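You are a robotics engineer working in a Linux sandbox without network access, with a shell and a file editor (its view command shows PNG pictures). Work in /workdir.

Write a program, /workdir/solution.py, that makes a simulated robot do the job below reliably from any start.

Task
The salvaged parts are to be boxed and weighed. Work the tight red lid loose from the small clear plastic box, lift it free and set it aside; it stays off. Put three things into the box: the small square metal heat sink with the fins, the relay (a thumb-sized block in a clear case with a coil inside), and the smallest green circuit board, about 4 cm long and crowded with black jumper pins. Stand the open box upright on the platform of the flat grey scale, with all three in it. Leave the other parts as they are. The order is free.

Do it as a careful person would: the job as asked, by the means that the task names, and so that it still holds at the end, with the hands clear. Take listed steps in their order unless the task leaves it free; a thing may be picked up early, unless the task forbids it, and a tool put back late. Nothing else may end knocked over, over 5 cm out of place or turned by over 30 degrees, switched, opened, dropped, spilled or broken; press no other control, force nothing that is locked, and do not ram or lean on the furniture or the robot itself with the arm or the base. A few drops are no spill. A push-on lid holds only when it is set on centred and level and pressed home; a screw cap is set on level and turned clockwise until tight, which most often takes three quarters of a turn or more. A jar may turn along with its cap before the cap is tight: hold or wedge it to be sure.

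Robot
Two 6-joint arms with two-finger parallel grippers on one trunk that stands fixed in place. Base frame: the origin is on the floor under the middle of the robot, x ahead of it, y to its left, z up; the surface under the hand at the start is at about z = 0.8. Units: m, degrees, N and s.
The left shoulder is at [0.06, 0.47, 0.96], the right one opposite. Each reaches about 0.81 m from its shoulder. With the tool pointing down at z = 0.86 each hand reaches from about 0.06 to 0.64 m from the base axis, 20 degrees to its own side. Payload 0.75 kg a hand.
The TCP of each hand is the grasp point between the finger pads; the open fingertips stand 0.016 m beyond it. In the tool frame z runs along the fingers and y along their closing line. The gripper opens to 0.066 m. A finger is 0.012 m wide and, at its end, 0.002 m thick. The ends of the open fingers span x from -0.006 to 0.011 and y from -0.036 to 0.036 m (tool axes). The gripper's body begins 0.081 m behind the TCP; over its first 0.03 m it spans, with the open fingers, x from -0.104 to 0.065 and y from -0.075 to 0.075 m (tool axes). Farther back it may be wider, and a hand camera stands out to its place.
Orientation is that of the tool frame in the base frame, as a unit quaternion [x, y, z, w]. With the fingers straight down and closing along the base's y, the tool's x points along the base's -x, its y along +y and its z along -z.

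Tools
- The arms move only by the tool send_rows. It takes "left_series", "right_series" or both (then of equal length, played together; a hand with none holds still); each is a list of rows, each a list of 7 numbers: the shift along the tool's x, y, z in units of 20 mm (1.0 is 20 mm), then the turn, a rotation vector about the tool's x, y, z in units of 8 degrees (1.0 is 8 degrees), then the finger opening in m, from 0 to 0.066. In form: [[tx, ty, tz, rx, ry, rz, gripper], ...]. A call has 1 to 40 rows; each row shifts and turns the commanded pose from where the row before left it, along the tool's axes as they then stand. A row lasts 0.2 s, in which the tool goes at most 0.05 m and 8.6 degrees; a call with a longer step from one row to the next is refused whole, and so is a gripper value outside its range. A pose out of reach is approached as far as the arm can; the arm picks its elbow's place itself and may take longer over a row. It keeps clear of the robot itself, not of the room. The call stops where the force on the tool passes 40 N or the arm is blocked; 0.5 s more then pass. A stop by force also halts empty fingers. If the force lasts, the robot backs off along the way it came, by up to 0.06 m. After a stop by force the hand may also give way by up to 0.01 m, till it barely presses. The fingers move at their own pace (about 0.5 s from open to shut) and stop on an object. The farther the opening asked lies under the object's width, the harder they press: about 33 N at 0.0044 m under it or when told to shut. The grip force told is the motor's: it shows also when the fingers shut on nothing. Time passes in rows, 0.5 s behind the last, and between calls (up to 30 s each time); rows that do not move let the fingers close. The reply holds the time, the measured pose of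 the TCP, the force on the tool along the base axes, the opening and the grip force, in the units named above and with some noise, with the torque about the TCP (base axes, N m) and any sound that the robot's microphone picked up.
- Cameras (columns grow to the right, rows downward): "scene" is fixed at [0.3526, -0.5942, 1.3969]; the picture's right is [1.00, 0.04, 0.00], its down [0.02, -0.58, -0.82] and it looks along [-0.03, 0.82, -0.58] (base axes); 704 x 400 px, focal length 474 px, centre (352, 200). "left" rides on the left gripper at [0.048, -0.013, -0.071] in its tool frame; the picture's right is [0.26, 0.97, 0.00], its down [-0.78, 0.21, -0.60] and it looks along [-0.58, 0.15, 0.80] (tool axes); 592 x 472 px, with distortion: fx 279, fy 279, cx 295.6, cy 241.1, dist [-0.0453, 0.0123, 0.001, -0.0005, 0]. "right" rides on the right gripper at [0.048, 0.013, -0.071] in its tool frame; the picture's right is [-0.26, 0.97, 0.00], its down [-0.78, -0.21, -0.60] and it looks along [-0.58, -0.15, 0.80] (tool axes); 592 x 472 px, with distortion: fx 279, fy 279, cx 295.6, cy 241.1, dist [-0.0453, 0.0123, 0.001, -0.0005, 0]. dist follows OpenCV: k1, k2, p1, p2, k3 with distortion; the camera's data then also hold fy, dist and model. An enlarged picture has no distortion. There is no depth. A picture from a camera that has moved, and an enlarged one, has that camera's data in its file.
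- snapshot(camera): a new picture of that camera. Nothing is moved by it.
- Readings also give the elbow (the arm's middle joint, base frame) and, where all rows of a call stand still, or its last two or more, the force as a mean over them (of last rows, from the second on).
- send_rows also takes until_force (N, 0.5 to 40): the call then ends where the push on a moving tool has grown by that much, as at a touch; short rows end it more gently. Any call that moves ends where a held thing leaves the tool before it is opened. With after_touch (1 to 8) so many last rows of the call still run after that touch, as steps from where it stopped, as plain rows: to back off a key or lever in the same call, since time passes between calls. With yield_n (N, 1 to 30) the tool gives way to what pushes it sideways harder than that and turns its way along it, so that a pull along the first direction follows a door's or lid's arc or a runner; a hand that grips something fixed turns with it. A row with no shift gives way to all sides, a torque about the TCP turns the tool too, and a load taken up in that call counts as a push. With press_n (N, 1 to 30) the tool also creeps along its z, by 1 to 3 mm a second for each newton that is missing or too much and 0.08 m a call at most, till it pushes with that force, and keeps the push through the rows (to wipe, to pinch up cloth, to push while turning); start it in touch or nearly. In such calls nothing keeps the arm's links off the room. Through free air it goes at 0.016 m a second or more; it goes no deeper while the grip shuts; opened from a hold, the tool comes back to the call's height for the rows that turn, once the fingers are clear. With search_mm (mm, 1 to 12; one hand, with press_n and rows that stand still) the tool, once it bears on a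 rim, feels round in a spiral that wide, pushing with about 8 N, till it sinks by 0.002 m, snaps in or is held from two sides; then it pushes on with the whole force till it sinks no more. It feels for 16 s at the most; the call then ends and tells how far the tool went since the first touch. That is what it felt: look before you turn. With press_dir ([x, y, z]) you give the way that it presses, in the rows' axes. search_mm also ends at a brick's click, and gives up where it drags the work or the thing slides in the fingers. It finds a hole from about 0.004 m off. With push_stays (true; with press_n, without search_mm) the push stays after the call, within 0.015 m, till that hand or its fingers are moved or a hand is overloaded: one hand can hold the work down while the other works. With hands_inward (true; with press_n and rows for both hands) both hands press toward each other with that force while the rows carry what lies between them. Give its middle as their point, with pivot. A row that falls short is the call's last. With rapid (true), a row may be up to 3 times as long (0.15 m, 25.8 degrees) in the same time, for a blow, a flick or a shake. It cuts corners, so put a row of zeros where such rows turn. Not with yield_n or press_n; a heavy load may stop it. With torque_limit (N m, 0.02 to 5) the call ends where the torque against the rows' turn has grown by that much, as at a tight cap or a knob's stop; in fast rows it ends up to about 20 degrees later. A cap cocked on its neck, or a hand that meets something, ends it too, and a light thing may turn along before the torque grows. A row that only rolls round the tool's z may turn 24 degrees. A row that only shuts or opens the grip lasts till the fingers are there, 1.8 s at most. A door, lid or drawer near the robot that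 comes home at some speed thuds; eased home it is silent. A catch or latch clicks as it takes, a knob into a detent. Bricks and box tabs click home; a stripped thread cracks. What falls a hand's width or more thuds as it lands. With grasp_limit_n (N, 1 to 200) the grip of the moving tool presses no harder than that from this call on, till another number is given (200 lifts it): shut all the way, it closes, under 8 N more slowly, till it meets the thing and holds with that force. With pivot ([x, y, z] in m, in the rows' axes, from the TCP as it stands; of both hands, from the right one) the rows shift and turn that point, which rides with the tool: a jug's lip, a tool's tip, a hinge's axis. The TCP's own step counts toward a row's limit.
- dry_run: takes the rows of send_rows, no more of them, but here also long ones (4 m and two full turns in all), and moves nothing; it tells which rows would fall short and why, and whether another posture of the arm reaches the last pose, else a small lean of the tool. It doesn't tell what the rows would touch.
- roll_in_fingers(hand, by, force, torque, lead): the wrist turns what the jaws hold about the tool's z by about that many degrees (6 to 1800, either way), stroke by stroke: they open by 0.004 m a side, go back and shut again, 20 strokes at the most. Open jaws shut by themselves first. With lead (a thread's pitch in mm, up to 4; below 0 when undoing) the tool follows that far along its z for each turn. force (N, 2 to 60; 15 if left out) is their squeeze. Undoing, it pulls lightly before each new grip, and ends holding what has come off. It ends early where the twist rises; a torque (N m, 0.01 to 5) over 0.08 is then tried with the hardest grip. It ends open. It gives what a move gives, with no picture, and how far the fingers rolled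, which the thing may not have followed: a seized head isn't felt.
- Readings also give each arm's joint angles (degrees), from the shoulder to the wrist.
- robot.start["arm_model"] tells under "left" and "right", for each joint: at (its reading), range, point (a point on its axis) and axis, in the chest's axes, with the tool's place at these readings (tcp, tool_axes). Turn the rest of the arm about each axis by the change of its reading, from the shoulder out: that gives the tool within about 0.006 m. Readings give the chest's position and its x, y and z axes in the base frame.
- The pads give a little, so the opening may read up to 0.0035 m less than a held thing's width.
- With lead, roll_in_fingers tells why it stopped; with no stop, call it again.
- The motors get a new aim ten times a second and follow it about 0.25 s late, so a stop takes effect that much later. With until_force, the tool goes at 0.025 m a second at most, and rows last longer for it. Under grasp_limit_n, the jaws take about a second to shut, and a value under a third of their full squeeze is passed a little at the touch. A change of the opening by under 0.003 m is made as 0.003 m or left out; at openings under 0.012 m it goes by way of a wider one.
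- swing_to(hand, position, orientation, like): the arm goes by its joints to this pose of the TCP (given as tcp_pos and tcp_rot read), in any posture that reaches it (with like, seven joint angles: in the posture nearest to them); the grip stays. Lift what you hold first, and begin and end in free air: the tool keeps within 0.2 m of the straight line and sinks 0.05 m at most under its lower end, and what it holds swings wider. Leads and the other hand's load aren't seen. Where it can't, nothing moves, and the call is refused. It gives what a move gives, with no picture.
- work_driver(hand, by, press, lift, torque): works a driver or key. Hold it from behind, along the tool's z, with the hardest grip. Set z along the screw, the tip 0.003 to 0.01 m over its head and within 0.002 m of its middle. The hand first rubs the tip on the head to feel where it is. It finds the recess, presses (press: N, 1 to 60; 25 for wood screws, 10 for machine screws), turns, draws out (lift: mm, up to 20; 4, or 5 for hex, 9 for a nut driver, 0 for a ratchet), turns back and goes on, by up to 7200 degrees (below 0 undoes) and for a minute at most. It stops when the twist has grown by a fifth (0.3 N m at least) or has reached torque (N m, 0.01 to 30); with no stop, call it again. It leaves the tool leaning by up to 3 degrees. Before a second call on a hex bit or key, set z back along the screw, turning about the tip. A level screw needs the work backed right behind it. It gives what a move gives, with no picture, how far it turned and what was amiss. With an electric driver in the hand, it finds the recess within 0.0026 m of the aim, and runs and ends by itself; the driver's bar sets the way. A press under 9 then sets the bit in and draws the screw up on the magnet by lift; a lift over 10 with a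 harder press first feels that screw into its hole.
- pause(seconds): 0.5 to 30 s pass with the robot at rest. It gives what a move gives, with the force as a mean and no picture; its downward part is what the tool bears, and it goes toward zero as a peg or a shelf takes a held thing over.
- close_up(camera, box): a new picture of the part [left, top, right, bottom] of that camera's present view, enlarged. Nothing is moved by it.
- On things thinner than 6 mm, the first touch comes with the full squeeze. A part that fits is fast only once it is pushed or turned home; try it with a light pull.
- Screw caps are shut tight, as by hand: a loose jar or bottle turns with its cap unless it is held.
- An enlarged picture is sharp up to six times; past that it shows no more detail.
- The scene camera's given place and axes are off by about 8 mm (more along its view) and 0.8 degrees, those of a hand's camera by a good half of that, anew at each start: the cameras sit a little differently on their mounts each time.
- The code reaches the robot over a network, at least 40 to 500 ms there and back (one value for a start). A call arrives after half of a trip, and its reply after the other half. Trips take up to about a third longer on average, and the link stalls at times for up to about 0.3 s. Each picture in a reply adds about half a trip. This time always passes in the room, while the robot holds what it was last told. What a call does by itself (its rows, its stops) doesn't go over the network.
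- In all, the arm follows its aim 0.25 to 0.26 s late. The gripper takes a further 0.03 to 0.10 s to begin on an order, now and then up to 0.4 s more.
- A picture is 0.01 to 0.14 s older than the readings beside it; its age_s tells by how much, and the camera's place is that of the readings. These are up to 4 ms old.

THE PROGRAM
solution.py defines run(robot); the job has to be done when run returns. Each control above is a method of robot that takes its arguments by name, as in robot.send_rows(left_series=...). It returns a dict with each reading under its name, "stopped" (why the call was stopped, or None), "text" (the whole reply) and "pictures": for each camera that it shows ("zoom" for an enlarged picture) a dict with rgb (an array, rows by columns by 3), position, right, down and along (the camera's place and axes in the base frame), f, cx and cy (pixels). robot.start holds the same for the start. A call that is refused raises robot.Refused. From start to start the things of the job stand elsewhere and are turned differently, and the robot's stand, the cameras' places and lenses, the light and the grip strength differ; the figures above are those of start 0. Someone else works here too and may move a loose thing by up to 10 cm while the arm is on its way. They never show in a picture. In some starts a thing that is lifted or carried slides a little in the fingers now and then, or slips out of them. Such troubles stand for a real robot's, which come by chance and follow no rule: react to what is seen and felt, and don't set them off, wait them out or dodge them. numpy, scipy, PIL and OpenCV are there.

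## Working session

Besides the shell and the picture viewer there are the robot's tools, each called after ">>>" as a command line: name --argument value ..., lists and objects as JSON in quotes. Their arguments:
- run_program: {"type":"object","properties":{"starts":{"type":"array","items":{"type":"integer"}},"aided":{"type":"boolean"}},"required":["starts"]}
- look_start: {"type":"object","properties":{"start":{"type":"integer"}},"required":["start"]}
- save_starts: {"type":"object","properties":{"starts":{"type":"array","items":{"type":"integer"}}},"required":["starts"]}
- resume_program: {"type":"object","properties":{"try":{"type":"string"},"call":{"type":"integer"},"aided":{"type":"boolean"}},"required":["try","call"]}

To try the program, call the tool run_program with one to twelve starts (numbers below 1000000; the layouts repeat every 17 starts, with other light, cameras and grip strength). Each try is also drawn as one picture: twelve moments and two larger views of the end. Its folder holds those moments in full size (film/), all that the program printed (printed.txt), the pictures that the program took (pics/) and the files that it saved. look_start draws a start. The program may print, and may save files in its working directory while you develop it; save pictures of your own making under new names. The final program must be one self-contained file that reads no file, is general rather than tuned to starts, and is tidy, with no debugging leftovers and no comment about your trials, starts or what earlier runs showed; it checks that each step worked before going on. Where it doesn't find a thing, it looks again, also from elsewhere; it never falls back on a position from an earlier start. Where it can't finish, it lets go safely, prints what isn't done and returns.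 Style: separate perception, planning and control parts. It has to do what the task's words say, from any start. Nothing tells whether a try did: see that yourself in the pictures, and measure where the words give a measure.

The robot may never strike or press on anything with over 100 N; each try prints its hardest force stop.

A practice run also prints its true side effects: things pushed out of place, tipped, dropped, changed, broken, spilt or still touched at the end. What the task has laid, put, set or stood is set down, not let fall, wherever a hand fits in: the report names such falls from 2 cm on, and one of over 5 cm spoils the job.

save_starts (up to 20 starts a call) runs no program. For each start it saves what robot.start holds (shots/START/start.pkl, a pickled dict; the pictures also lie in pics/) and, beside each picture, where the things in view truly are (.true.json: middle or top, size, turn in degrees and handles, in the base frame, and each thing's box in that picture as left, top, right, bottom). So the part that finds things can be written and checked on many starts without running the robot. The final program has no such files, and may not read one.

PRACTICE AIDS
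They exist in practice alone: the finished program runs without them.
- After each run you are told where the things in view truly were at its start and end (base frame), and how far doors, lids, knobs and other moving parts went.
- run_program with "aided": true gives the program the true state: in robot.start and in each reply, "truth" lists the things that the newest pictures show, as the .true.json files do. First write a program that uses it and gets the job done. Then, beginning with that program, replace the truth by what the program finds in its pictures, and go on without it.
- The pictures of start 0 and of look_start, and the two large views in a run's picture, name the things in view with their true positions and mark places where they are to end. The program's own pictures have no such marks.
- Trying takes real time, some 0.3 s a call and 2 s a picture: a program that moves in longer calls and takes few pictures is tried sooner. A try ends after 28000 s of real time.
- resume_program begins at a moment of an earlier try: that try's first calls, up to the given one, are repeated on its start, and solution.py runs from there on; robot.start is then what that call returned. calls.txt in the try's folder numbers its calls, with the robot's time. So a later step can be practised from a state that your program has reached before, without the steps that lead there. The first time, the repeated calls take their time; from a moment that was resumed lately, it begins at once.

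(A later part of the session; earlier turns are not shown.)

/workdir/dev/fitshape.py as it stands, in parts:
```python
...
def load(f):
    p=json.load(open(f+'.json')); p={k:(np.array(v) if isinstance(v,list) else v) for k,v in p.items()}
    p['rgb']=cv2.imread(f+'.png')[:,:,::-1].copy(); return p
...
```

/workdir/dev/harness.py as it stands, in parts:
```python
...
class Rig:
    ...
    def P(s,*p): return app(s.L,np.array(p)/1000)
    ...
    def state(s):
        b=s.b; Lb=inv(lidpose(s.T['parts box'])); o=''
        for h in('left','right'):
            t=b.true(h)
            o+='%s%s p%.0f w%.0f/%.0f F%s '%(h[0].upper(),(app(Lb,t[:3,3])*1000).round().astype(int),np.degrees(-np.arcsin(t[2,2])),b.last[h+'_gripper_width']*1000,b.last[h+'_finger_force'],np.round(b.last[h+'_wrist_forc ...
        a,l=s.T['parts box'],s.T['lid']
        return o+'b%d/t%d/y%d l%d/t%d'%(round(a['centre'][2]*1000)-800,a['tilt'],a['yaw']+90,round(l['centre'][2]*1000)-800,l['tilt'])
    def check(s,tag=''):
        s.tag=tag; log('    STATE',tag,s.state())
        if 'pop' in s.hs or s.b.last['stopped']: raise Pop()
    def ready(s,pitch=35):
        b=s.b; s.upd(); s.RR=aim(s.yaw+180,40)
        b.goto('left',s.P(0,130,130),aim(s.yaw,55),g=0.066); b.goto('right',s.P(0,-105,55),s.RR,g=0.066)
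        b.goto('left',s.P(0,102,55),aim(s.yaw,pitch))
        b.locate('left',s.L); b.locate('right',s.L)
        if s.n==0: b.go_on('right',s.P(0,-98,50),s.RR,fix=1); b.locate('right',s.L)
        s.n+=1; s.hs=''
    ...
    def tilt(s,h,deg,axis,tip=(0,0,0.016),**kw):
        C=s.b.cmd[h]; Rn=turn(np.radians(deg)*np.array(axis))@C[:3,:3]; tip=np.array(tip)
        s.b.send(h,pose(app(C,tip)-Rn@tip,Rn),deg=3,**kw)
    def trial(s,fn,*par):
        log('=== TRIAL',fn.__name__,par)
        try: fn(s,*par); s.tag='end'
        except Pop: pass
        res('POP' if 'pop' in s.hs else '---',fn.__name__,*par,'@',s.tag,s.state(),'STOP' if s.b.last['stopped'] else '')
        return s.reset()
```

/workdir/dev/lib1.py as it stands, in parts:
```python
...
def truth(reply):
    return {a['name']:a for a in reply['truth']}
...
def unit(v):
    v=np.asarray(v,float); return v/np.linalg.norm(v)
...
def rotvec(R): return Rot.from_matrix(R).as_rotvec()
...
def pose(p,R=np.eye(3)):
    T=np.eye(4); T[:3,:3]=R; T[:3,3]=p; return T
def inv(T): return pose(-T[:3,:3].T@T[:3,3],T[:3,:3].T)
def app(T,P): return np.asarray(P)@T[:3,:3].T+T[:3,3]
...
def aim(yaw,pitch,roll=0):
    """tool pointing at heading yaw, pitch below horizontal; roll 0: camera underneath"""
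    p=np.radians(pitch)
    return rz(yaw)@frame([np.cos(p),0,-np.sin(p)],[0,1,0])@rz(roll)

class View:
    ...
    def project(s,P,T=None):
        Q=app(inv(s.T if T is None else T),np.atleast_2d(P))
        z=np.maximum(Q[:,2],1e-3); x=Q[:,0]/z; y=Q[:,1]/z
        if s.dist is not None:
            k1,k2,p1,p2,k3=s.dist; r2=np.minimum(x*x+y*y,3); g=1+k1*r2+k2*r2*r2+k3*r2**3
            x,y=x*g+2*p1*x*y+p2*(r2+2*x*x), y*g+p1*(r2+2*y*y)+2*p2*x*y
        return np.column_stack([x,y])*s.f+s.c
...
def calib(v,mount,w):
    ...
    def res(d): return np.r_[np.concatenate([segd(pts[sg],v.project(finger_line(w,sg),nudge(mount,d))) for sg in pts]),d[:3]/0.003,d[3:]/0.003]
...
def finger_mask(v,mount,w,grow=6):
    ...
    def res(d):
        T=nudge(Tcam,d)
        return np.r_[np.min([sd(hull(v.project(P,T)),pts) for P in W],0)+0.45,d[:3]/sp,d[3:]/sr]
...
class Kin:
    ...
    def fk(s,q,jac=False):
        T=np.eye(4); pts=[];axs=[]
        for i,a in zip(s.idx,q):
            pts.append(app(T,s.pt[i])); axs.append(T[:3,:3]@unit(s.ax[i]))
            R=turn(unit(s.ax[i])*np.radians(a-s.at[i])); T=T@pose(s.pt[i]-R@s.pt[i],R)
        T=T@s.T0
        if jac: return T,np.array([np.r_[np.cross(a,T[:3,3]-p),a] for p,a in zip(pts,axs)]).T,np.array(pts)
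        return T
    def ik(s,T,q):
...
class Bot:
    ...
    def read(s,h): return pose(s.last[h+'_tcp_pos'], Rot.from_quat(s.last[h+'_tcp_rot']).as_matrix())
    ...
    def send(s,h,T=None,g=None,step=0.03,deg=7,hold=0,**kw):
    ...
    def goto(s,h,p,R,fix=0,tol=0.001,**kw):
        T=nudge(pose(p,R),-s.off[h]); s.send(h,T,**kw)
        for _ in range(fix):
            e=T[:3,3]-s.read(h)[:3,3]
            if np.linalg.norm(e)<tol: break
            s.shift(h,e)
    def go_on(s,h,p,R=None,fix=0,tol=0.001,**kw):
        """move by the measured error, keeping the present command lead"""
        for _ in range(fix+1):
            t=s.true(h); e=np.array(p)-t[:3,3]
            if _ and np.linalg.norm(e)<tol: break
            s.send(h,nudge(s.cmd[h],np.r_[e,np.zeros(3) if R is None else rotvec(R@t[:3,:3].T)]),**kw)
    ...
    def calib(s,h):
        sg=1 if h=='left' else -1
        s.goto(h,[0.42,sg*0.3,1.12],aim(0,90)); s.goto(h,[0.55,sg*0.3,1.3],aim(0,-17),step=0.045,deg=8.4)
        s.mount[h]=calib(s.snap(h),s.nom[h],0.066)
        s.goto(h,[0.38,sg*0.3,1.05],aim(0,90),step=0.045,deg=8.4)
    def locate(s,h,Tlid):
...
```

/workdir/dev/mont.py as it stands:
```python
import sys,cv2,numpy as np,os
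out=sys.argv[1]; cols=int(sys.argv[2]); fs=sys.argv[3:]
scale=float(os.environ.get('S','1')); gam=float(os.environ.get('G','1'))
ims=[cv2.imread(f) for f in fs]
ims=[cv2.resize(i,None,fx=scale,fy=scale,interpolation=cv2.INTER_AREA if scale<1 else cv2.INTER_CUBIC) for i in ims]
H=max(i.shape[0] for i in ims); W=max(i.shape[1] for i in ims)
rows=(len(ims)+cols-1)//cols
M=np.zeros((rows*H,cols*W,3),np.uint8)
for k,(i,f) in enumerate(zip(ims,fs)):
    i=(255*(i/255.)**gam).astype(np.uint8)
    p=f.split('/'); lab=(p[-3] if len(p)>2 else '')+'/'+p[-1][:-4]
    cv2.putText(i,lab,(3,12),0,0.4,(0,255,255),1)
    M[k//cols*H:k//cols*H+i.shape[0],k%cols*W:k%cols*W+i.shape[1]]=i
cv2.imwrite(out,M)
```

```bash
cd /workdir && for d in runs/023*; do echo $d; cat $d/res.txt; grep -c BAD $d/log.txt; done
```

```text
runs/023_start14
       at L[-4 42 20] p35 w66/0 F[-10  14   8] R[  5 -61  21] p43 w36/0 F[ -6 -10   6] b27/t1/y-1 l52/t1
POP skew V 13 -7 44 22 35 48 @ rpush L[-5 41 20] p35 w66/0 F[-8 14  8] R[  5 -60  21] p43 w37/2 F[-15 -22  11] b27/t1/y-2 l51/t1 
       at L[-14  52  23] p50 w66/0 F[-6 25  4] R[  3 -58  21] p43 w37/2 F[ -5 -10   8] b29/t2/y-11 l53/t2
POP skew V 13 -7 42 24 50 48 @ shut L[-18  52  23] p50 w50/18 F[ 3 18  5] R[  5 -56  21] p43 w38/6 F[-14 -23  13] b31/t6/y-14 l56/t5 
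       at L[-7 53 19] p33 w66/0 F[-11  16   6] R[  0 -61  20] p43 w36/0 F[ 6 -1  0] b26/t0/y1 l53/t0
POP skew V 13 -7 45 17 33 48 @ shut L[-8 54 19] p33 w49/2 F[-4 11  6] R[  1 -57  20] p43 w36/0 F[ -8 -12   3] b29/t3/y-1 l61/t6 
       at L[-17  51  19] p42 w66/0 F[-13  32   7] R[ -1 -65  20] p43 w36/0 F[ -9 -18  12] b26/t0/y-8 l52/t0
--- skew V 13 -7 43 22 42 48 @ end L[-9 56 19] p43 w49/3 F[-8 32  7] R[  0 -63  21] p44 w35/0 F[-17 -29  13] b27/t1/y-4 l52/t1 
POP skew V 22 -11 43 22 35 45 @ at L[-22  50  21] p36 w66/0 F[-11  21  14] R[  4 -55  20] p43 w36/0 F[ -6 -11   7] b31/t2/y-7 l83/t28 
       at L[-16  52  21] p36 w66/0 F[-13  23   8] R[ -1 -70  45] p40 w49/33 F[ -3 -12   6] b27/t1/y-5 l52/t1
--- skew flap 13 -7 44 22 35 48 @ end L[-8 54 20] p35 w50/5 F[-4 20  6] R[ -2 -69  44] p41 w49/33 F[-14 -24  11] b27/t1/y-3 l52/t1 
       at L[-17  60  26] p50 w66/1 F[-13  32  11] R[ -1 -65  46] p40 w49/33 F[ -4 -13   8] b26/t0/y-3 l51/t0
--- skew flap 13 -7 42 24 50 48 @ end L[-10  62  24] p50 w50/4 F[ 0 23  9] R[ -1 -64  46] p40 w49/33 F[-14 -26  12] b26/t0/y-1 l51/t0 
       at L[-7 48 22] p33 w66/0 F[-10  11   6] R[ -2 -70  42] p40 w49/33 F[3 1 0] b26/t0/y1 l51/t0
--- skew flap 13 -7 45 17 33 48 @ end L[-4 47 21] p33 w60/33 F[-8 11  5] R[ -1 -70  42] p40 w49/33 F[-10 -11   3] b27/t0/y1 l52/t0 
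       at L[-8 45 20] p42 w66/0 F[-8 13  6] R[ -2 -70  43] p40 w49/33 F[ -8 -10   5] b27/t1/y3 l52/t1
--- skew flap 13 -7 43 22 42 48 @ end L[-6 44 20] p42 w60/33 F[-3  9  8] R[ -1 -69  43] p40 w49/33 F[-12 -17   7] b26/t0/y3 l52/t0 
       at L[-13  49  21] p36 w66/0 F[-13  19  12] R[ -1 -71  44] p40 w49/33 F[ -7 -10   5] b27/t1/y0 l52/t1
--- skew flap 22 -11 43 22 35 45 @ end L[-9 50 20] p36 w54/28 F[-9 18  9] R[ -2 -70  44] p41 w49/32 F[-12 -19   8] b27/t1/y1 l52/t1 
       at L[-11  54  21] p35 w66/0 F[-10  10   6] R[  8 -96  65] p39 w66/0 F[-4 -4  4] b26/t0/y-3 l51/t0
--- skew none 13 -7 44 22 35 48 @ end L[-7 56 21] p35 w48/0 F[-9  8  6] R[  7 -93  65] p39 w66/0 F[-5 -2  3] b26/t0/y-1 l51/t0 
       at L[-9 47 24] p50 w66/0 F[-12  11   4] R[  -3 -101   68] p39 w66/0 F[-1  0  5] b26/t0/y1 l51/t0
--- skew none 13 -7 42 24 50 48 @ end L[-9 50 24] p50 w57/32 F[-9  9  4] R[ -6 -98  68] p39 w66/0 F[-1  0  4] b28/t2/y2 l53/t2 
       at L[-9 53 20] p33 w66/0 F[-9 11  6] R[   3 -103   51] p40 w66/0 F[-1  0 -1] b26/t0/y0 l51/t0
--- skew none 13 -7 45 17 33 48 @ end L[-9 58 21] p33 w48/0 F[-4  4  5] R[  6 -97  51] p40 w66/0 F[ 1  0 -1] b26/t0/y-1 l51/t0 
       at L[-9 54 19] p42 w66/1 F[-11  11   6] R[  7 -96  57] p40 w66/0 F[-2 -1  4] b26/t0/y-5 l52/t0
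--- skew none 13 -7 43 22 42 48 @ end L[-2 60 20] p43 w48/0 F[-10  10   5] R[ -5 -90  57] p40 w66/0 F[-2  0  4] b26/t0/y2 l51/t0 
       at L[-13  52  27] p35 w66/0 F[-9 12  5] R[   0 -107   41] p42 w66/0 F[-3 -2 -1] b26/t0/y-2 l51/t0
--- skew none 22 -11 43 22 35 45 @ end L[-13  58  27] p35 w45/0 F[-8 10  6] R[  -2 -100   41] p42 w66/0 F[-3 -1  0] b26/t0/y-1 l51/t0 
0
```

```bash
cd /workdir && cat > dev/e16.py <<'EOF'
def lever(s,d,p,z,yA):
    b=s.b; s.ready(38); R=aim(s.yaw+d,p); a=np.radians(d); sg=np.sign(d)
    bk=np.array([-np.sin(a),np.cos(a),0]); cl=np.array([np.cos(a),np.sin(a),0])*sg
    w=(35+59.5-yA)/(np.cos(a)+abs(np.sin(a))); pr=np.radians(p)
    tcp=np.array([-35*sg,yA,z])+cl*w/2+bk*(16*np.cos(pr)+6*np.sin(pr))
    b.go_on('left',s.P(*(tcp+bk*45+[0,0,14])),R); b.locate('left',s.L)
    b.go_on('left',s.P(*(tcp+bk*40)),R,fix=2)
    b.go_on('left',s.P(*tcp),R,step=0.01,fix=1); s.check('at'); res('       at',tcp.round(),s.state().split('R[')[0],s.state().split()[-2:])
    b.send('left',g=0,hold=4); res('       shut',s.state().split('R[')[0],s.state().split()[-2:]); s.check('shut')
    for i in range(7):
        s.tilt('left',4,s.L[:3,:3]@cl*sg,tip=(0,0,0.016)); s.check(i)
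def run(robot):
    s=Rig(robot)
    for d in (22.5,-22.5):
      for par in [(35,17,20),(39,17,20),(35,19,17),(33,19,20)]:
        if not s.trial(lever,d,*par): return
EOF
cat dev/lib1.py dev/harness.py dev/e16.py > solution.py
```

```text
(no output)
```

>>> run_program --starts '[14]' --aided true

```text
start 14: the program ran to its end; ended at 471 s after 337 calls; force stops 15, the hardest at 58 N; side effects: none; picture: runs/024_start14/film.png
truly, at the start (base frame, m): parts box middle [0.42, -0.02, 0.826], turned -90.0 degrees; heat sink middle [0.382, 0.253, 0.807], turned -175.0 degrees; jumper board middle [0.537, 0.071, 0.811], turned -87.0 degrees; clear relay middle [0.598, -0.008, 0.812], turned -83.0 degrees; parts scale pan top [0.398, -0.25, 0.818], turned -90.0 degrees; lid middle [0.42, -0.02, 0.851], turned -90.0 degrees; parts scale middle [0.38, -0.25, 0.809], turned -90.0 degrees; parts scale tare button middle [0.294, -0.305, 0.819], slid to -0.0 (shut 0.0, open 0.002); 20-pin memory chip marked 006 middle [0.554, -0.049, 0.805], turned -102.0 degrees; tin signal modulator middle [0.578, -0.143, 0.813], turned -98.0 degrees; 20-pin memory chip marked 005 middle [0.564, -0.05, 0.805], turned -112.0 degrees; red wire middle [0.581, -0.167, 0.803]; orange wire middle [0.589, -0.166, 0.805]; 16-pin memory chip middle [0.578, -0.054, 0.805], turned -98.0 degrees; blue wire middle [0.59, -0.181, 0.804]; edge connector adapter middle [0.55, 0.002, 0.804], turned -95.0 degrees
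truly, at the end (base frame, m): parts box middle [0.418, -0.02, 0.826], turned -89.0 degrees; heat sink middle [0.382, 0.253, 0.807], turned -175.0 degrees; jumper board middle [0.543, 0.058, 0.811], turned -80.0 degrees; clear relay middle [0.598, -0.008, 0.812], turned -83.0 degrees; lid middle [0.418, -0.02, 0.851], turned -89.0 degrees; parts scale middle [0.379, -0.256, 0.809], turned -93.0 degrees; 20-pin memory chip marked 006 middle [0.554, -0.049, 0.805], turned -102.0 degrees; tin signal modulator middle [0.578, -0.143, 0.813], turned -98.0 degrees; 20-pin memory chip marked 005 middle [0.564, -0.05, 0.805], turned -112.0 degrees; red wire middle [0.581, -0.167, 0.803]; orange wire middle [0.589, -0.166, 0.805]; 16-pin memory chip middle [0.578, -0.054, 0.805], turned -98.0 degrees; blue wire middle [0.59, -0.181, 0.804]; edge connector adapter middle [0.55, 0.002, 0.804], turned -95.0 degrees; black wire middle [0.601, -0.172, 0.807]; slot cover middle [0.597, -0.078, 0.805], turned -59.0 degrees
truly, parts that move: parts scale tare button slides from 0 (shut) to 2 (open) mm: -0 at the start, -0 to -0 on the way, -0 at the end; chip tester power switch slides from 0 (shut) to 12 (open) mm: 0 at the start, 0 to 0 on the way, 0 at the end; cell contact slider slides from 0 (shut) to 7 (open) mm: 0 at the start, 0 to 0 on the way, 0 at the end; cell tester load key slides from 0 (shut) to 2 (open) mm: -0 at the start, -0 to -0 on the way, -0 at the end
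```

```bash
cd /workdir && for d in runs/024*; do echo $d; cat $d/res.txt | sed 's/R\[.*F\[[^]]*\]//'; grep -c BAD $d/log.txt; done
```

```text
runs/024_start14
       at [-15.  46.  17.] L[-17  52  23] p35 w66/0 F[-11  15  10]  ['b26/t0/y0', 'l51/t0']
       shut L[-17  76  22] p35 w0/26 F[-6  9  9]  ['b26/t0/y0', 'l51/t0']
--- lever 22.5 35 17 20 @ end L[-21  81  25] p63 w0/25 F[-13  13   2]  b28/t2/y-1 l53/t2 
       at [-15.  46.  17.] L[-17  56  27] p38 w66/0 F[-8 12  4]  ['b26/t0/y-2', 'l51/t0']
       shut L[-16  83  25] p38 w0/26 F[-4  7  9]  ['b28/t2/y12', 'l53/t2']
--- lever 22.5 39 17 20 @ end L[-22  91  23] p67 w0/26 F[-15  18   3]  b30/t2/y11 l55/t2 
       at [-14.  44.  19.] L[-23  70  42] p33 w66/1 F[-13  22  23]  ['b26/t0/y-6', 'l51/t0']
       shut L[-42  83  42] p33 w0/26 F[-12  20  24]  ['b26/t0/y-11', 'l53/t0']
POP lever 22.5 35 19 17 @ shut L[-42  83  42] p33 w0/26 F[-12  20  24]  b26/t0/y-11 l53/t0 
       at [-15.  46.  19.] L[-21  73  47] p31 w66/0 F[-8 18 23]  ['b26/t0/y-1', 'l51/t0']
       shut L[-20  78  47] p31 w47/33 F[-13  18  26]  ['b26/t0/y3', 'l51/t0']
--- lever 22.5 33 19 20 @ end L[-25  77  40] p59 w46/29 F[-9  9 10]  b28/t3/y6 l53/t3 
       at [15. 46. 17.] L[15 48 24] p35 w66/0 F[-16  12   6]  ['b26/t0/y1', 'l51/t0']
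       shut L[-4 71 23] p35 w0/23 F[-12   8   5]  ['b26/t0/y-17', 'l51/t0']
--- lever -22.5 35 17 20 @ end L[-7 71 21] p62 w0/22 F[-3  2  1]  b26/t0/y-17 l51/t0 
       at [15. 46. 17.] L[17 52 23] p39 w66/0 F[-15  12   6]  ['b26/t0/y0', 'l51/t0']
       shut L[26 71 23] p39 w0/24 F[-9  7  5]  ['b26/t0/y4', 'l51/t0']
--- lever -22.5 39 17 20 @ end L[26 76 21] p67 w0/24 F[-12  11  -1]  b26/t0/y5 l51/t0 
       at [14. 44. 19.] L[23 55 28] p35 w66/0 F[-13  12  11]  ['b26/t0/y2', 'l51/t0']
       shut L[22 82 28] p35 w0/25 F[-12  11   8]  ['b26/t0/y4', 'l51/t0']
--- lever -22.5 35 19 17 @ end L[15 77 21] p63 w0/25 F[ 0  1 -1]  b26/t0/y4 l51/t0 
       at [15. 46. 19.] L[54 72 45] p32 w66/0 F[-7 22 21]  ['b26/t0/y7', 'l51/t0']
       shut L[47 84 45] p32 w0/26 F[ 0 17 19]  ['b27/t1/y6', 'l52/t1']
--- lever -22.5 33 19 20 @ end L[27 78 23] p61 w0/25 F[1 1 0]  b26/t0/y6 l51/t0 
1
```

```bash
cd /workdir && grep -v STATE runs/024_start14/log.txt | awk '/TRIAL/{n++} n==1||n==3' | grep -v " r t" | cut -c1-175 | sed 's/ q  box/ box/; s/lid\[.*t[0-9]*\]//' | awk '/TRIAL/{k=0} {k++} k<20'
```

```text
=== TRIAL lever (22.5, 35, 17, 20)
9 l t22.6 p [420.  112.5 932.5] e [0.  2.5 2.5] [-0.1  0.   0.1] F [-13.8, 9.3, -1.4] w 0.066 0.2 box[420 -20 826 y-90 t0]  
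11 l t28.1 p [422.2  78.  864. ] e [ 2.2 -4.   9. ] [-0.5 -0.9 -0.7] F [3.5, -2.0, 4.3] w 0.066 0.2 box[420 -20 826 y-90 t0]  
  locate left [-4.5 -0.  -2.1] [ 1.7 -0.1  1. ] [0.28 0.65] 128 tool [418.2  77.5 861.4]
  locate right [-4.5  2.6 -0.2] [-1.4  1.5  1.1] [0.42 1.21] 131 tool [ 415.1 -123.3  858.6]
  locate right [-4.5  4.8 -0.5] [-1.   1.6  0.6] [0.29 0.84] 120 tool [ 421.3 -117.   849.1]
17 l t33.5 p [390.4  71.5 820.6] e [ 5.  -0.1 -3. ] [-0.1 -0.1 -0.5] F [10.4, -8.3, -6.8] w 0.066 0.1 box[420 -20 826 y-90 t0]  
  locate left [-15.8   4.3  -0.1] [7.8 1.5 2.5] [ 0.63 12.08] 151 tool [379.3  75.5 822.8]
19 l t35.3 p [383.4  64.6 823. ] e [-1.2  1.4  3.1] [ 0.5  0.  -0.2] F [-9.3, 8.4, 7.4] w 0.066 0.0 box[420 -20 826 y-90 t0]  
20 l t36.4 p [391.1  61.5 823.7] e [ 0.2 -0.2  9.8] [-0.6  0.4  0.5] F [-15.1, 13.8, 19.5] w 0.066 0.0 box[420 -20 826 y-90 t0]  
21 l t37.4 p [390.9  60.4 823.8] e [ 1.4 -3.  16.6] [-1.8  0.4  0.8] F [-18.4, 17.1, 23.4] w 0.066 0.0 box[420 -20 826 y-90 t0]  
22 l t38.6 p [397.   54.8 825.4] e [-6.6 25.7 25.1] [-3.6  0.1  1. ] F [12.3, -11.2, -1.8] w 0.066 0.1 box[420 -20 826 y-90 t0]  stopped in row 2 (l
23 l t40.3 p [402.8  32.2 822.7] e [-2.2  6.   5.7] [ 0.  -0.4  0.4] F [-10.8, 14.9, 10.1] w 0.066 0.0 box[420 -20 826 y-90 t0]   stops so far: 1, t
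24 l t42.7 p [403.5  30.9 822.2] e [-1.5  4.7  5.2] [ 0.  -0.4  0.4] F [-6.1, 9.3, 8.8] w 0.0 25.5 box[421 -45 826 y-90 t0]   stops so far: 1, the h
25 l t44.0 p [403.1  29.1 822. ] e [-2.1  3.4  4.1] [-0.5  0.3  0.1] F [-5.6, 9.9, 5.2] w 0.0 25.5 box[421 -45 826 y-90 t0]   stops so far: 1, the h
26 l t45.4 p [402.4  28.  822.1] e [-3.   2.9  3.2] [-0.6  0.2 -0.1] F [-2.7, 2.5, 3.2] w 0.0 25.2 box[421 -45 826 y-90 t0]   stops so far: 1, the h
27 l t46.7 p [401.3  26.6 821.7] e [-4.4  2.1  1.9] [-0.1  0.2  0. ] F [-2.9, 4.1, 3.2] w 0.0 25.6 box[421 -47 826 y-90 t0]   stops so far: 1, the h
28 l t47.9 p [400.8  25.8 820.8] e [-5.2  2.   0.2] [-0.1  0.7  0.1] F [-2.2, 2.3, 2.5] w 0.0 26.0 box[422 -49 826 y-90 t0]   stops so far: 1, the h
29 l t49.1 p [400.2  26.1 819.7] e [-6.1  3.  -1.7] [0.4 0.5 0.3] F [-8.6, 6.4, 3.1] w 0.0 25.2 box[422 -51 826 y-90 t0]   stops so far: 1, the hard
=== TRIAL lever (22.5, 35, 19, 17)
94 l t137.4 p [416.6  98.  914. ] e [ -4.5   1.3 -16. ] [0.8 1.8 0.3] F [-2.1, -0.1, -8.4] w 0.0658 0.1 box[412 -33 826 y-94 t0]   stops so far: 3, 
96 l t140.3 p [419.3  67.3 863.5] e [ 0.2 -1.4  8.5] [-0.1 -0.7  0.2] F [-0.3, -1.9, 4.8] w 0.0658 0.2 box[412 -33 826 y-94 t0]   stops so far: 3, t
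  locate left [-7.6  0.7  1.6] [12.9 -1.   0.3] [0.38 1.5 ] 116 tool [424.   55.2 862. ]
  locate right [-4.6  4.3  0.4] [-1.2  1.6  0.6] [0.43 1.22] 128 tool [ 402.1 -136.5  840.7]
99 l t142.9 p [399.6  59.6 835.3] e [13.   3.9 10.8] [-0.5 -2.   0.5] F [16.1, -3.7, 4.7] w 0.0658 0.0 box[412 -33 826 y-94 t0]   stops so far: 3, t
  locate left [-19.6  10.8   2.6] [16.4  0.7  0.4] [0.99 7.14] 122 tool [387.8  69.9 836.5]
101 l t144.9 p [391.   55.9 839.9] e [15.5 10.4 31.8] [-1.5 -1.7  2. ] F [8.1, -7.4, -2.9] w 0.0658 0.1 box[412 -33 826 y-94 t0]  stopped in row 1 (
102 l t146.4 p [391.8  51.  840.7] e [ 3.3  1.6 21.7] [-1.4 -0.1  0.9] F [3.8, -2.7, -0.2] w 0.0658 0.0 box[412 -33 826 y-94 t0]  stopped in row 1 (
103 l t147.4 p [392.3  50.9 841.3] e [ 3.8  1.5 22.3] [-1.8 -0.3  1. ] F [-17.4, 19.6, 28.6] w 0.0658 0.0 box[412 -33 826 y-94 t0]   stops so far: 5
104 l t148.6 p [395.8  47.3 842.6] e [-1.5 37.3 46. ] [-4.1 -0.4  1.9] F [9.5, -9.4, -1.8] w 0.0658 0.0 box[412 -33 826 y-94 t0]  stopped in row 2 (
105 l t150.5 p [409.2  16.9 842.4] e [ 8.   5.4 23.4] [-1.8 -0.9  1. ] F [-13.1, 21.9, 22.8] w 0.0658 0.7 box[425 -55 826 y-96 t0]   stops so far: 6
106 l t152.8 p [410.9  17.  841.7] e [ 9.7  5.5 22.7] [-1.8  0.1  1.6] F [-12.0, 20.5, 23.5] w 0.0 26.0 box[436 -72 826 y-101 t0]   heard: pop stop
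107 l t154.8 p [410.7  16.7 841.8] e [ 9.5  5.2 22.8] [-2.  -0.1  1.6] F [-8.0, 16.4, 21.3] w 0.066 0.0 box[434 -63 826 y-104 t0]   stops so far: 6
108 l t156.7 p [404.5  36.8 843.1] e [ -4.3 -14.   22.1] [-2.7 -0.4 -0.4] F [7.6, -18.8, 9.3] w 0.066 0.1 box[433 -63 826 y-104 t0]   stops so far:
109 l t158.5 p [456.   47.  887.9] e [-2.9  1.2  2.9] [-0.3 -0.1  0.3] F [-16.8, 8.7, 3.2] w 0.066 0.0 box[433 -63 826 y-104 t0]   stops so far: 6,
113 l t165.2 p [457.1  49.4 919.2] e [ -2.5   4.7 -20.8] [1.4 2.  0.1] F [1.4, -0.8, -8.0] w 0.0 25.7 box[433 -63 826 y-104 t0]   stops so far: 6, 
114 l t168.1 p [433.7 -47.5 925. ] e [ 0.7 14.5  0. ] [-2.8 -2.5 -5.5] F [3.3, -2.8, 3.0] w 0.0 25.7 box[433 -63 826 y-104 t0]   stops so far: 6, t
115 l t169.4 p [431.3 -58.1 885.8] e [-1.  18.4  1.9] [-2.2 -2.1 -5.4] F [-4.5, 5.8, 3.1] w 0.0 25.7 box[433 -63 826 y-104 t0]   stops so far: 6, t
```

```bash
cd /workdir && cat > dev/t_kin.py <<'EOF'
exec(open('dev/lib1.py').read())
d=pickle.load(open('shots/14/start.pkl','rb'))
print({k:(np.round(np.array(v),4).tolist() if k!='x' else v) for k,v in d['arm_model']['left'].items()})
print(d['left_joint angles'],d['left_tcp_pos'])
for h in('left','right'):
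    K=Kin(d['arm_model'][h],np.array(d['chest position']))
    E=[]
    for l in open('runs/023_start14/track.txt'):
        r=json.loads(l)
        if r['h']!=h: continue
        T=np.array(r['T']); F=K.fk(np.delete(r['q'],2))
        E.append(np.r_[(T-F)[:3,3]*1000,np.degrees(rotvec(T[:3,:3]@F[:3,:3].T))])
    E=np.array(E); print(h,E.mean(0).round(2),E.std(0).round(2))
EOF
python3 dev/t_kin.py; cat shots/14/pics/000_left.true.json | head -c 900; echo; cat shots/14/pics/000_left.json
```

```text
{"time_s": 0.0, "things": [{"name": "parts box", "centre": [0.42, -0.02, 0.826], "size": [0.122, 0.082, 0.053], "yaw": -90.0, "tilt": 0, "foot_top_z": [0.8, 0.853], "box": [90, 103, 173, 144]}, {"name": "heat sink", "centre": [0.382, 0.253, 0.807], "size": [0.04, 0.04, 0.014], "yaw": -175.0, "tilt": 0, "foot_top_z": [0.8, 0.814], "box": [329, 149, 369, 187]}, {"name": "jumper board", "centre": [0.537, 0.071, 0.811], "size": [0.039, 0.027, 0.019], "yaw": -87.0, "tilt": 0, "foot_top_z": [0.802, 0.821], "box": [186, 223, 209, 245]}, {"name": "clear relay", "centre": [0.598, -0.008, 0.812], "size": [0.026, 0.04, 0.021], "yaw": -83.0, "tilt": 0, "foot_top_z": [0.802, 0.823]}, {"name": "parts scale pan", "top": [0.398, -0.25, 0.818], "size": [0.146, 0.14], "yaw": -90.0}, {"name": "lid", "centre": [0.42, -0.02, 0.851], "size": [0.13, 0.09, 0.017], "yaw": -90.0, "tilt": 0, "foot_top_z": [0.843, 
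{"position": [0.2641, 0.1552, 1.1475], "right": [-0.2546, 0.967, 0.0106], "down": [0.7795, 0.1987, 0.5942], "along": [0.5724, 0.1596, -0.8043], "f": 279.0, "cx": 295.6, "cy": 241.1, "fy": 279.0, "dist": [-0.0453, 0.0123, 0.001, -0.0005, 0], "model": "radial", "age_s": 0.021}Traceback (most recent call last):
    return bound(*args, **kwds)
numpy._core._exceptions._UFuncOutputCastingError: Cannot cast ufunc 'multiply' output from dtype('float64') to dtype('bool') with casting rule 'same_kind'

During handling of the above exception, another exception occurred:

Traceback (most recent call last):
  File "/workdir/dev/t_kin.py", line 3, in <module>
    print({k:(np.round(np.array(v),4).tolist() if k!='x' else v) for k,v in d['arm_model']['left'].items()})
              ~~~~~~~~^^^^^^^^^^^^^^^
numpy._core._exceptions._UFuncOutputCastingError: Cannot cast ufunc 'multiply' output from dtype('float64') to dtype('bool') with casting rule 'same_kind'
```

```bash
cd /workdir && S=0.62 python3 dev/mont.py dev/a.png 5 $(for s in 0 1 2 3 5 7 9 11 13 15; do echo shots/$s/pics/000_left.png; done) $(for s in 0 2 5 9 13; do echo shots/$s/pics/000_right.png; done)
```

```text
(no output)
```

View /workdir/dev/a.png

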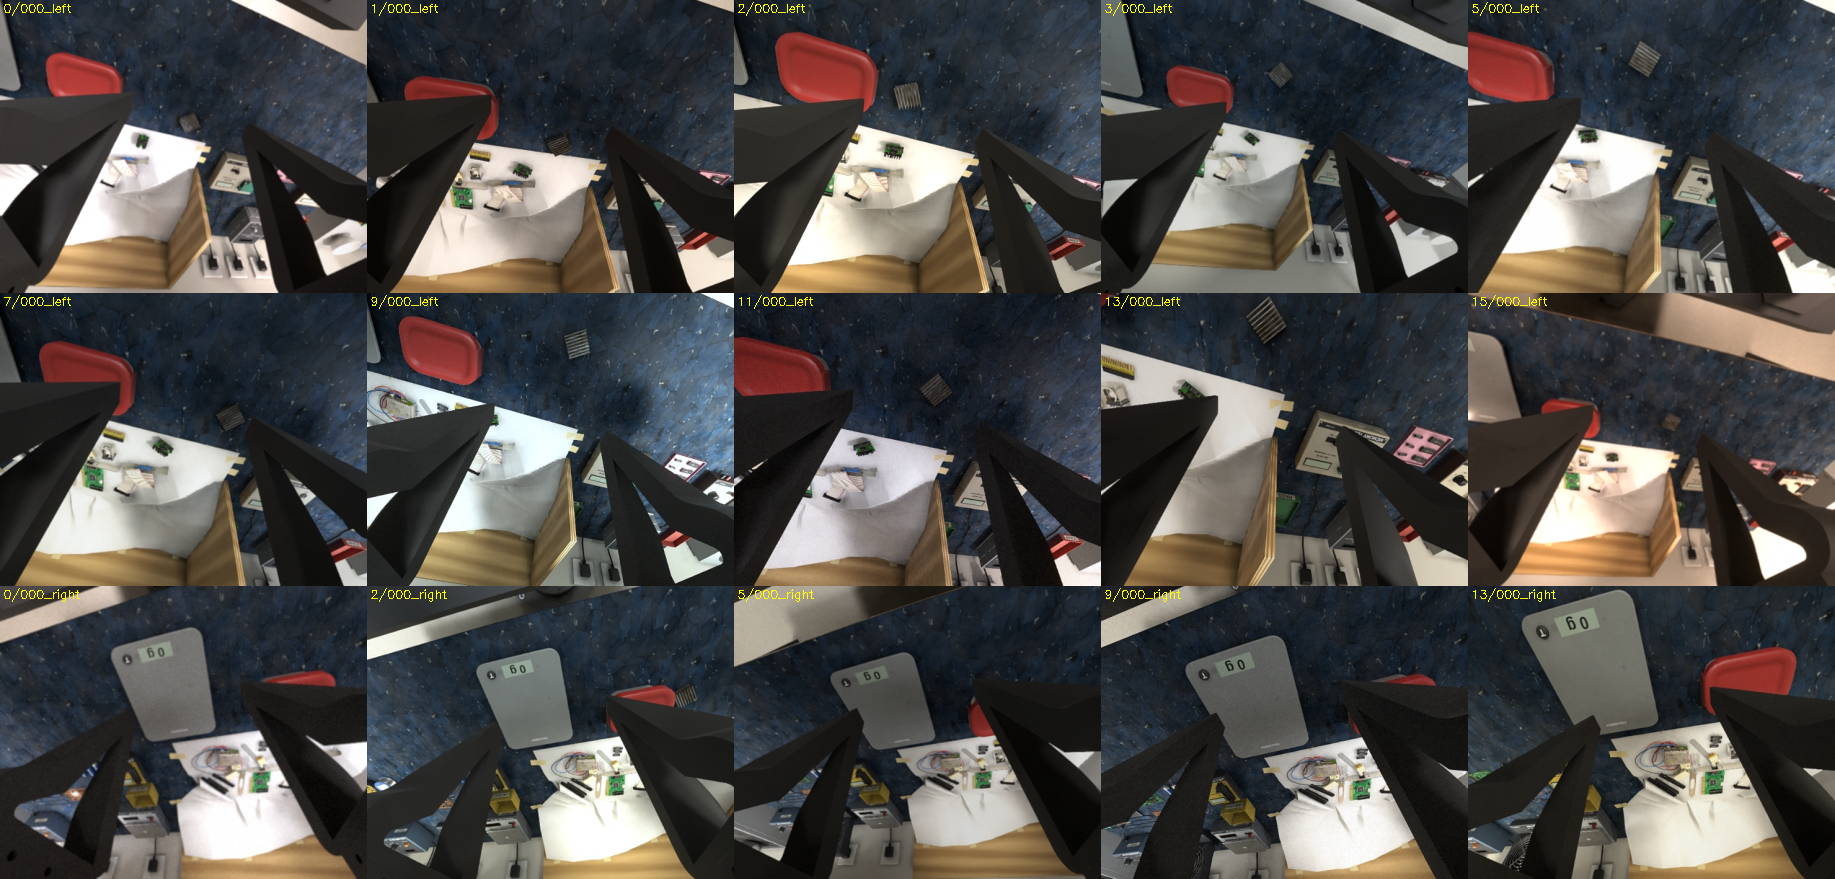

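```bash
cd /workdir && sed -i "s/^print({k.*/print(d['arm_model']['left'])/" dev/t_kin.py && python3 dev/t_kin.py
```

```text
{'at': [50.11, 7.0, 0.0, 78.08, -0.02, 95.61, 50.03], 'range': [[-175.0, 175.0], [-104.0, 70.0], [0.0, 0.0], [2.0, 178.0], [-175.0, 175.0], [-105.0, 126.0], [-175.0, 175.0]], 'point': [[0.06, 0.47, -0.0481], [0.06, 0.47, 0.0], [0.06, 0.47, 0.0], [0.1214, 0.3966, 0.2905], [0.2491, 0.2437, 0.3076], [0.313, 0.1672, 0.3162], [0.3122, 0.1682, 0.2115]], 'axis': [[0.0, 0.0, -1.0], [0.7673, 0.6413, 0.0], [0.0, 0.0, 0.0], [0.7673, 0.6413, 0.0], [-0.6389, 0.7645, -0.0857], [0.7673, 0.6413, 0.0003], [0.0076, -0.0095, 0.9999]], 'slides': [False, False, False, False, False, False, False], 'tcp': [0.3116, 0.1691, 0.1165], 'tool_axes': [[-1.0, 0.0006, 0.0068], [0.0007, 1.0, 0.0095], [-0.0068, 0.0095, -0.9999]]}
[50.1, 7.0, 0.0, 78.1, 0.0, 95.6, 50.0] [0.3116, 0.1692, 1.0767]
left [ 0.05 -0.12 -0.19 -0.   -0.01 -0.  ] [0.28 0.25 0.33 0.06 0.06 0.06]
right [-0.01 -0.19 -0.27 -0.    0.   -0.  ] [0.29 0.25 0.3  0.05 0.06 0.07]
```

```bash
cd /workdir && cat > dev/e17.py <<'EOF'
def run(robot):
    b=Bot(robot); T=truth(robot.start); c=np.array(T['lid']['centre']); out=[]; rng=np.random.default_rng(1)
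    K={h:Kin(robot.start['arm_model'][h],np.array(robot.start['chest position'])) for h in('left','right')}
    def shot(h):
        r=robot.snapshot(camera=h); p=r['pictures'][h]
        out.append(dict(h=h,q=np.delete(b.last[h+'_joint angles'],2),T=b.read(h),C=b.cmd[h],F=b.last[h+'_wrist_force'],pic={k:v for k,v in p.items() if k!='rgb'},png=cv2.imencode('.png',p['rgb'])[1]))
    b.calib('left'); b.calib('right')
    for h,sg in(('left',1),('right',-1)):
        o='right' if h=='left' else 'left'
        b.goto(o,[0.3,-sg*0.42,1.08],aim(0,90),step=0.045,deg=8.4)
        n=0; q=np.delete(b.last[h+'_joint angles'],2)
        while n<30:
            hd=sg*rng.uniform(-100,10); pt=rng.choice([40,50,65,80,90]); ro=rng.uniform(-50,50) if pt>60 else rng.uniform(-10,10)
            R=aim(hd,pt,ro); t=np.array([c[0]+rng.uniform(-.08,.02),c[1]+sg*rng.uniform(-.05,.2),0.8])
            al=R@b.nom[h][:3,2]; al=unit(al+0.5*R[:,2]); hgt=rng.uniform(0.11,0.25)
            if al[2]>-0.25: continue
            cam=t+al*max(hgt/al[2],-0.25); cam[2]=0.8+hgt; p=cam-R@b.nom[h][:3,3]
            if p[2]<0.895: continue
            q1,e=K[h].ik(pose(p,R),q)
            if e>1e-3 or q1[2]>140 or q1[4]<20 or abs(q1[3])>100 or abs(q1[5])>160 or q1[4]>120: continue
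            b.goto(h,p,R,step=0.04,deg=8,hold=1); shot(h); n+=1; q=q1
        b.goto(h,[0.38,sg*0.3,1.05],aim(0,90))
    pickle.dump(dict(views=out,mount=b.mount,nom=b.nom,truth=T,model=robot.start['arm_model'],chest=robot.start['chest position']),open('cal.pkl','wb'))
EOF
cat dev/lib1.py dev/e17.py > solution.py
```

```text
(no output)
```

>>> run_program --starts '[14,5]' --aided true

```text
start 14: the program ran to its end; ended at 217 s after 132 calls; force stops 0; side effects: none; picture: runs/025_start14/film.png
truly, at the start (base frame, m): parts box middle [0.42, -0.02, 0.826], turned -90.0 degrees; heat sink middle [0.382, 0.253, 0.807], turned -175.0 degrees; jumper board middle [0.537, 0.071, 0.811], turned -87.0 degrees; clear relay middle [0.598, -0.008, 0.812], turned -83.0 degrees; parts scale pan top [0.398, -0.25, 0.818], turned -90.0 degrees; lid middle [0.42, -0.02, 0.851], turned -90.0 degrees; parts scale middle [0.38, -0.25, 0.809], turned -90.0 degrees; parts scale tare button middle [0.294, -0.305, 0.819], slid to -0.0 (shut 0.0, open 0.002); 20-pin memory chip marked 006 middle [0.554, -0.049, 0.805], turned -102.0 degrees; tin signal modulator middle [0.578, -0.143, 0.813], turned -98.0 degrees; 20-pin memory chip marked 005 middle [0.564, -0.05, 0.805], turned -112.0 degrees; red wire middle [0.581, -0.167, 0.803]; orange wire middle [0.589, -0.166, 0.805]; 16-pin memory chip middle [0.578, -0.054, 0.805], turned -98.0 degrees; blue wire middle [0.59, -0.181, 0.804]; edge connector adapter middle [0.55, 0.002, 0.804], turned -95.0 degrees
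truly, at the end (base frame, m): parts box middle [0.42, -0.02, 0.826], turned -90.0 degrees; heat sink middle [0.382, 0.253, 0.807], turned -175.0 degrees; jumper board middle [0.537, 0.071, 0.811], turned -87.0 degrees; clear relay middle [0.598, -0.008, 0.812], turned -83.0 degrees; parts scale pan top [0.398, -0.25, 0.818], turned -90.0 degrees; parts scale middle [0.38, -0.25, 0.809], turned -90.0 degrees; parts scale tare button middle [0.294, -0.305, 0.819], slid to -0.0 (shut 0.0, open 0.002); cell contact slider middle [0.55, -0.409, 0.839], slid to 0.0 (shut 0.0, open 0.007); cell tester load key middle [0.568, -0.459, 0.828], slid to -0.0 (shut 0.0, open 0.002); cell tester middle [0.58, -0.435, 0.821], turned -90.0 degrees; lid middle [0.42, -0.02, 0.851], turned -90.0 degrees; blue wire middle [0.59, -0.181, 0.804]; red wire middle [0.581, -0.167, 0.803]; tin signal modulator middle [0.578, -0.143, 0.813], turned -98.0 degrees; black wire middle [0.602, -0.184, 0.808]; orange wire middle [0.589, -0.166, 0.805]
truly, parts that move: parts scale tare button slides from 0 (shut) to 2 (open) mm: -0 at the start, -0 to -0 on the way, -0 at the end; chip tester power switch slides from 0 (shut) to 12 (open) mm: 0 at the start, 0 to 0 on the way, 0 at the end; cell contact slider slides from 0 (shut) to 7 (open) mm: 0 at the start, 0 to 0 on the way, 0 at the end; cell tester load key slides from 0 (shut) to 2 (open) mm: -0 at the start, -0 to -0 on the way, -0 at the end; chip tester test key slides from 0 (shut) to 2 (open) mm: -0 at the start, -0 to -0 on the way, -0 at the end; test socket lid turns from 0 (shut) to 105 (open) degrees: -0 at the start, -0 to -0 on the way, -0 at the end

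start 5: the program ran to its end; ended at 226 s after 132 calls; force stops 0; side effects: none; picture: runs/025_start5/film.png
truly, at the start (base frame, m): parts box middle [0.47, 0.08, 0.826], turned -90.0 degrees; heat sink middle [0.403, 0.288, 0.807], turned -16.0 degrees; jumper board middle [0.583, 0.205, 0.811], turned -70.0 degrees; clear relay middle [0.648, 0.092, 0.812], turned -83.0 degrees; parts scale pan top [0.448, -0.15, 0.818], turned -90.0 degrees; parts scale tare button middle [0.344, -0.205, 0.819], slid to -0.0 (shut 0.0, open 0.002); lid middle [0.47, 0.08, 0.851], turned -90.0 degrees; parts scale middle [0.43, -0.15, 0.809], turned -90.0 degrees; chip tester power switch middle [0.617, 0.494, 0.845], slid to 0.0 (shut 0.0, open 0.012); edge connector adapter middle [0.6, 0.102, 0.804], turned -95.0 degrees; printer port bracket middle [0.677, 0.178, 0.813], turned -82.0 degrees; 20-pin memory chip marked 006 middle [0.604, 0.051, 0.805], turned -102.0 degrees; chip tester middle [0.645, 0.52, 0.828], turned -90.0 degrees; tin signal modulator middle [0.628, -0.043, 0.813], turned -98.0 degrees; 20-pin memory chip marked 005 middle [0.614, 0.05, 0.805], turned -112.0 degrees; red wire middle [0.631, -0.067, 0.803]
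truly, at the end (base frame, m): parts box middle [0.47, 0.08, 0.826], turned -90.0 degrees; heat sink middle [0.403, 0.288, 0.807], turned -16.0 degrees; jumper board middle [0.583, 0.205, 0.811], turned -70.0 degrees; clear relay middle [0.648, 0.092, 0.812], turned -83.0 degrees; parts scale pan top [0.448, -0.15, 0.818], turned -90.0 degrees; parts scale tare button middle [0.344, -0.205, 0.819], slid to -0.0 (shut 0.0, open 0.002); parts scale middle [0.43, -0.15, 0.809], turned -90.0 degrees; cell contact slider middle [0.6, -0.309, 0.839], slid to 0.0 (shut 0.0, open 0.007); cell tester load key middle [0.618, -0.359, 0.828], slid to -0.0 (shut 0.0, open 0.002); cell tester middle [0.63, -0.335, 0.821], turned -90.0 degrees; aa battery middle [0.61, -0.427, 0.807], turned 0.0 degrees; aa battery middle [0.61, -0.455, 0.807], turned 0.0 degrees; aa battery middle [0.61, -0.483, 0.807], turned 0.0 degrees; blue wire middle [0.64, -0.081, 0.804]; red wire middle [0.631, -0.067, 0.803]; black wire middle [0.652, -0.084, 0.808]
truly, parts that move: parts scale tare button slides from 0 (shut) to 2 (open) mm: -0 at the start, -0 to -0 on the way, -0 at the end; chip tester power switch slides from 0 (shut) to 12 (open) mm: 0 at the start, 0 to 0 on the way, 0 at the end; cell contact slider slides from 0 (shut) to 7 (open) mm: 0 at the start, 0 to 0 on the way, 0 at the end; cell tester load key slides from 0 (shut) to 2 (open) mm: -0 at the start, -0 to -0 on the way, -0 at the end; sprung cell contact slides from 0 (shut) to 4 (open) mm: -0 at the start, -0 to -0 on the way, -0 at the end; test socket lid turns from 0 (shut) to 105 (open) degrees: -0 at the start, -0 to -0 on the way, -0 at the end; chip tester test key slides from 0 (shut) to 2 (open) mm: -0 at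 the start, -0 to -0 on the way, -0 at the end
```

```bash
cd /workdir && cat > dev/ba.py <<'EOF'
import sys,time
exec(open('dev/lib1.py').read())
def log(*a): pass
X0,Y0,RES=0.15,-0.6,0.001
gx,gy=np.meshgrid(X0+(np.arange(550)+.5)*RES,Y0+(np.arange(1250)+.5)*RES)
G=np.c_[gx.ravel(),gy.ravel(),np.full(gx.size,0.8)]
sift=cv2.SIFT_create(contrastThreshold=0.02)
def ortho(v,hide):
    uv=v.project(G).astype(np.float32).reshape(*gx.shape,2)-0.5
    Q=app(inv(v.T),G); d=np.linalg.norm(Q,axis=1); gsd=(d*d/(v.T[2,3]-0.8)/v.f).reshape(gx.shape)
    im=cv2.GaussianBlur(v.rgb,(0,0),1.5).astype(np.float32)
    bad=hide|(cv2.blur(im[...,2]-im[...,0],(9,9))<0.06*cv2.blur(im[...,2],(9,9)))
    g=cv2.remap(cv2.GaussianBlur(v.rgb.astype(np.float32).mean(2),(0,0),.7),uv,None,cv2.INTER_LINEAR)
    m=(cv2.remap((~bad).astype(np.uint8),uv,None,cv2.INTER_NEAREST)>0)&(Q[:,2].reshape(gx.shape)>0.02)&(gsd<0.0022)&(np.hypot(Q[:,0],Q[:,1])<1.7*Q[:,2]).reshape(gx.shape)
    mf=m.astype(np.float32); g=np.log(g+8)
    hp=(g-cv2.GaussianBlur(g*mf,(0,0),6)/(cv2.GaussianBlur(mf,(0,0),6)+1e-3))*mf
    return np.uint8(np.clip(128+hp*45/(hp[m].std()+1e-6),0,255)) if m.any() else None,cv2.erode(m.astype(np.uint8),np.ones((7,7))),gsd
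def feats(v,hide):
    o,m,gsd=ortho(v,hide)
    if o is None: return None
    kp=sift.detect(o,m); kp=list({(round(k.pt[0]),round(k.pt[1])):k for k in kp if k.size<14}.values()); kp=sorted(kp,key=lambda k:-k.response)[:900]
    if len(kp)<10: return None
    for k in kp: k.angle=0
    kp,de=sift.compute(o,kp); pt=np.array([k.pt for k in kp])
    P=np.c_[X0+(pt[:,0]+.5)*RES,Y0+(pt[:,1]+.5)*RES,np.full(len(pt),.8)]
    return dict(P=P,ray=app(inv(v.T),P),de=de/np.linalg.norm(de,axis=1)[:,None],s=np.maximum(gsd[pt[:,1].astype(int),pt[:,0].astype(int)],0.0008),o=o)
def match(a,b):
    D=np.linalg.norm(a['P'][:,None,:2]-b['P'][None,:,:2],axis=2)
    S=np.where(D<0.06,a['de']@b['de'].T,0); j=S.argmax(1); i=np.arange(len(j))
    ok=(S.argmax(0)[j]==i)&(S[i,j]>0.87); i,j=i[ok],j[ok]
    if len(i)<12: return None
    H,inl=cv2.findHomography(a['P'][i,:2]*1000,b['P'][j,:2]*1000,cv2.RANSAC,1.5)
    if H is None or inl.sum()<12: return None
    inl=inl[:,0]>0; return i[inl],j[inl]
def load(d):
    D=pickle.load(open(d+'/cal.pkl','rb')); V=[]
    for w in D['views']:
        v=View(dict(w['pic'],rgb=cv2.imdecode(w['png'],1))); h=w['h']; w['tool']=v.T@inv(D['nom'][h]); v.T=w['tool']@D['mount'][h]; w['v']=v
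        w['f']=feats(v,finger_mask(v,D['mount'][h],0.066)); w['cam']=v.T.copy()
        if w['f']: V.append(w)
    M=[(a,b,m) for a in range(len(V)) for b in range(a) if (m:=match(V[a]['f'],V[b]['f']))]
    return D,V,M
def hitJ(T,ray):
    d=ray@T[:3,:3].T; r=d*((0.8-T[2,3])/d[:,2])[:,None]; P=T[:3,3]+r
    A=np.zeros((len(r),3,6)); A[:,:,:3]=np.eye(3)
    for k in range(3): A[:,:,3+k]=np.cross(np.eye(3)[k],r)
    J=A[:,:2]-(r[:,:2]/r[:,2:])[:,:,None]*A[:,2:]
    J[:,:,2]+=0
    return P[:,:2],J
if __name__=='__main__':
  for d in sys.argv[1:]:
    t=time.time(); D,V,M=load(d); print(len(V),'views',len(M),'pairs',np.median([len(m[2][0]) for m in M]),'t',time.time()-t,'feat',np.median([len(w['f']['P']) for w in V]))
    print('links',[sum(len(m[2][0]) for m in M if k in m[:2]) for k in range(len(V))])
    cv2.imwrite('dev/b.png',np.hstack([V[k]['f']['o'][200:1050:1] for k in (0,3,6)]))
    for w in V: w['f'].pop('o'); w.pop('v'); w.pop('png')
    pickle.dump((D['mount'],D['nom'],D['model'],D['chest'],V,M),open(d+'/m.pkl','wb'))
EOF
python3 dev/ba.py runs/025_start14 runs/025_start5
```

```text
60 views 1409 pairs 113.0 t 46.85396337509155 feat 900.0
links [5779, 5770, 8034, 5319, 2148, 8441, 4646, 7733, 4194, 8282, 8574, 7733, 5777, 8832, 6403, 7217, 2756, 6546, 5428, 7630, 3194, 6780, 4506, 3325, 5444, 3191, 7048, 7998, 4238, 7497, 7082, 4916, 5313, 5420, 7449, 4391, 1121, 6400, 4591, 4930, 8764, 5845, 4981, 6047, 2194, 0, 8176, 0, 7969, 5467, 8493, 4026, 0, 6163, 5989, 6783, 7658, 3796, 6842, 4913]
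60 views 1223 pairs 84.0 t 37.78332185745239 feat 797.0
links [3178, 6047, 1787, 3617, 5738, 3543, 1110, 5665, 5717, 3601, 5454, 3310, 3395, 6308, 5715, 6051, 3632, 6418, 4547, 1114, 5455, 2314, 4034, 4491, 4608, 2771, 4553, 3008, 1267, 4358, 3825, 2054, 0, 5093, 4773, 4407, 4705, 187, 6020, 3190, 2685, 5798, 4340, 4846, 1528, 0, 0, 7507, 4865, 7107, 2223, 14, 6010, 5658, 3196, 5298, 4368, 3073, 5108, 2058]
```

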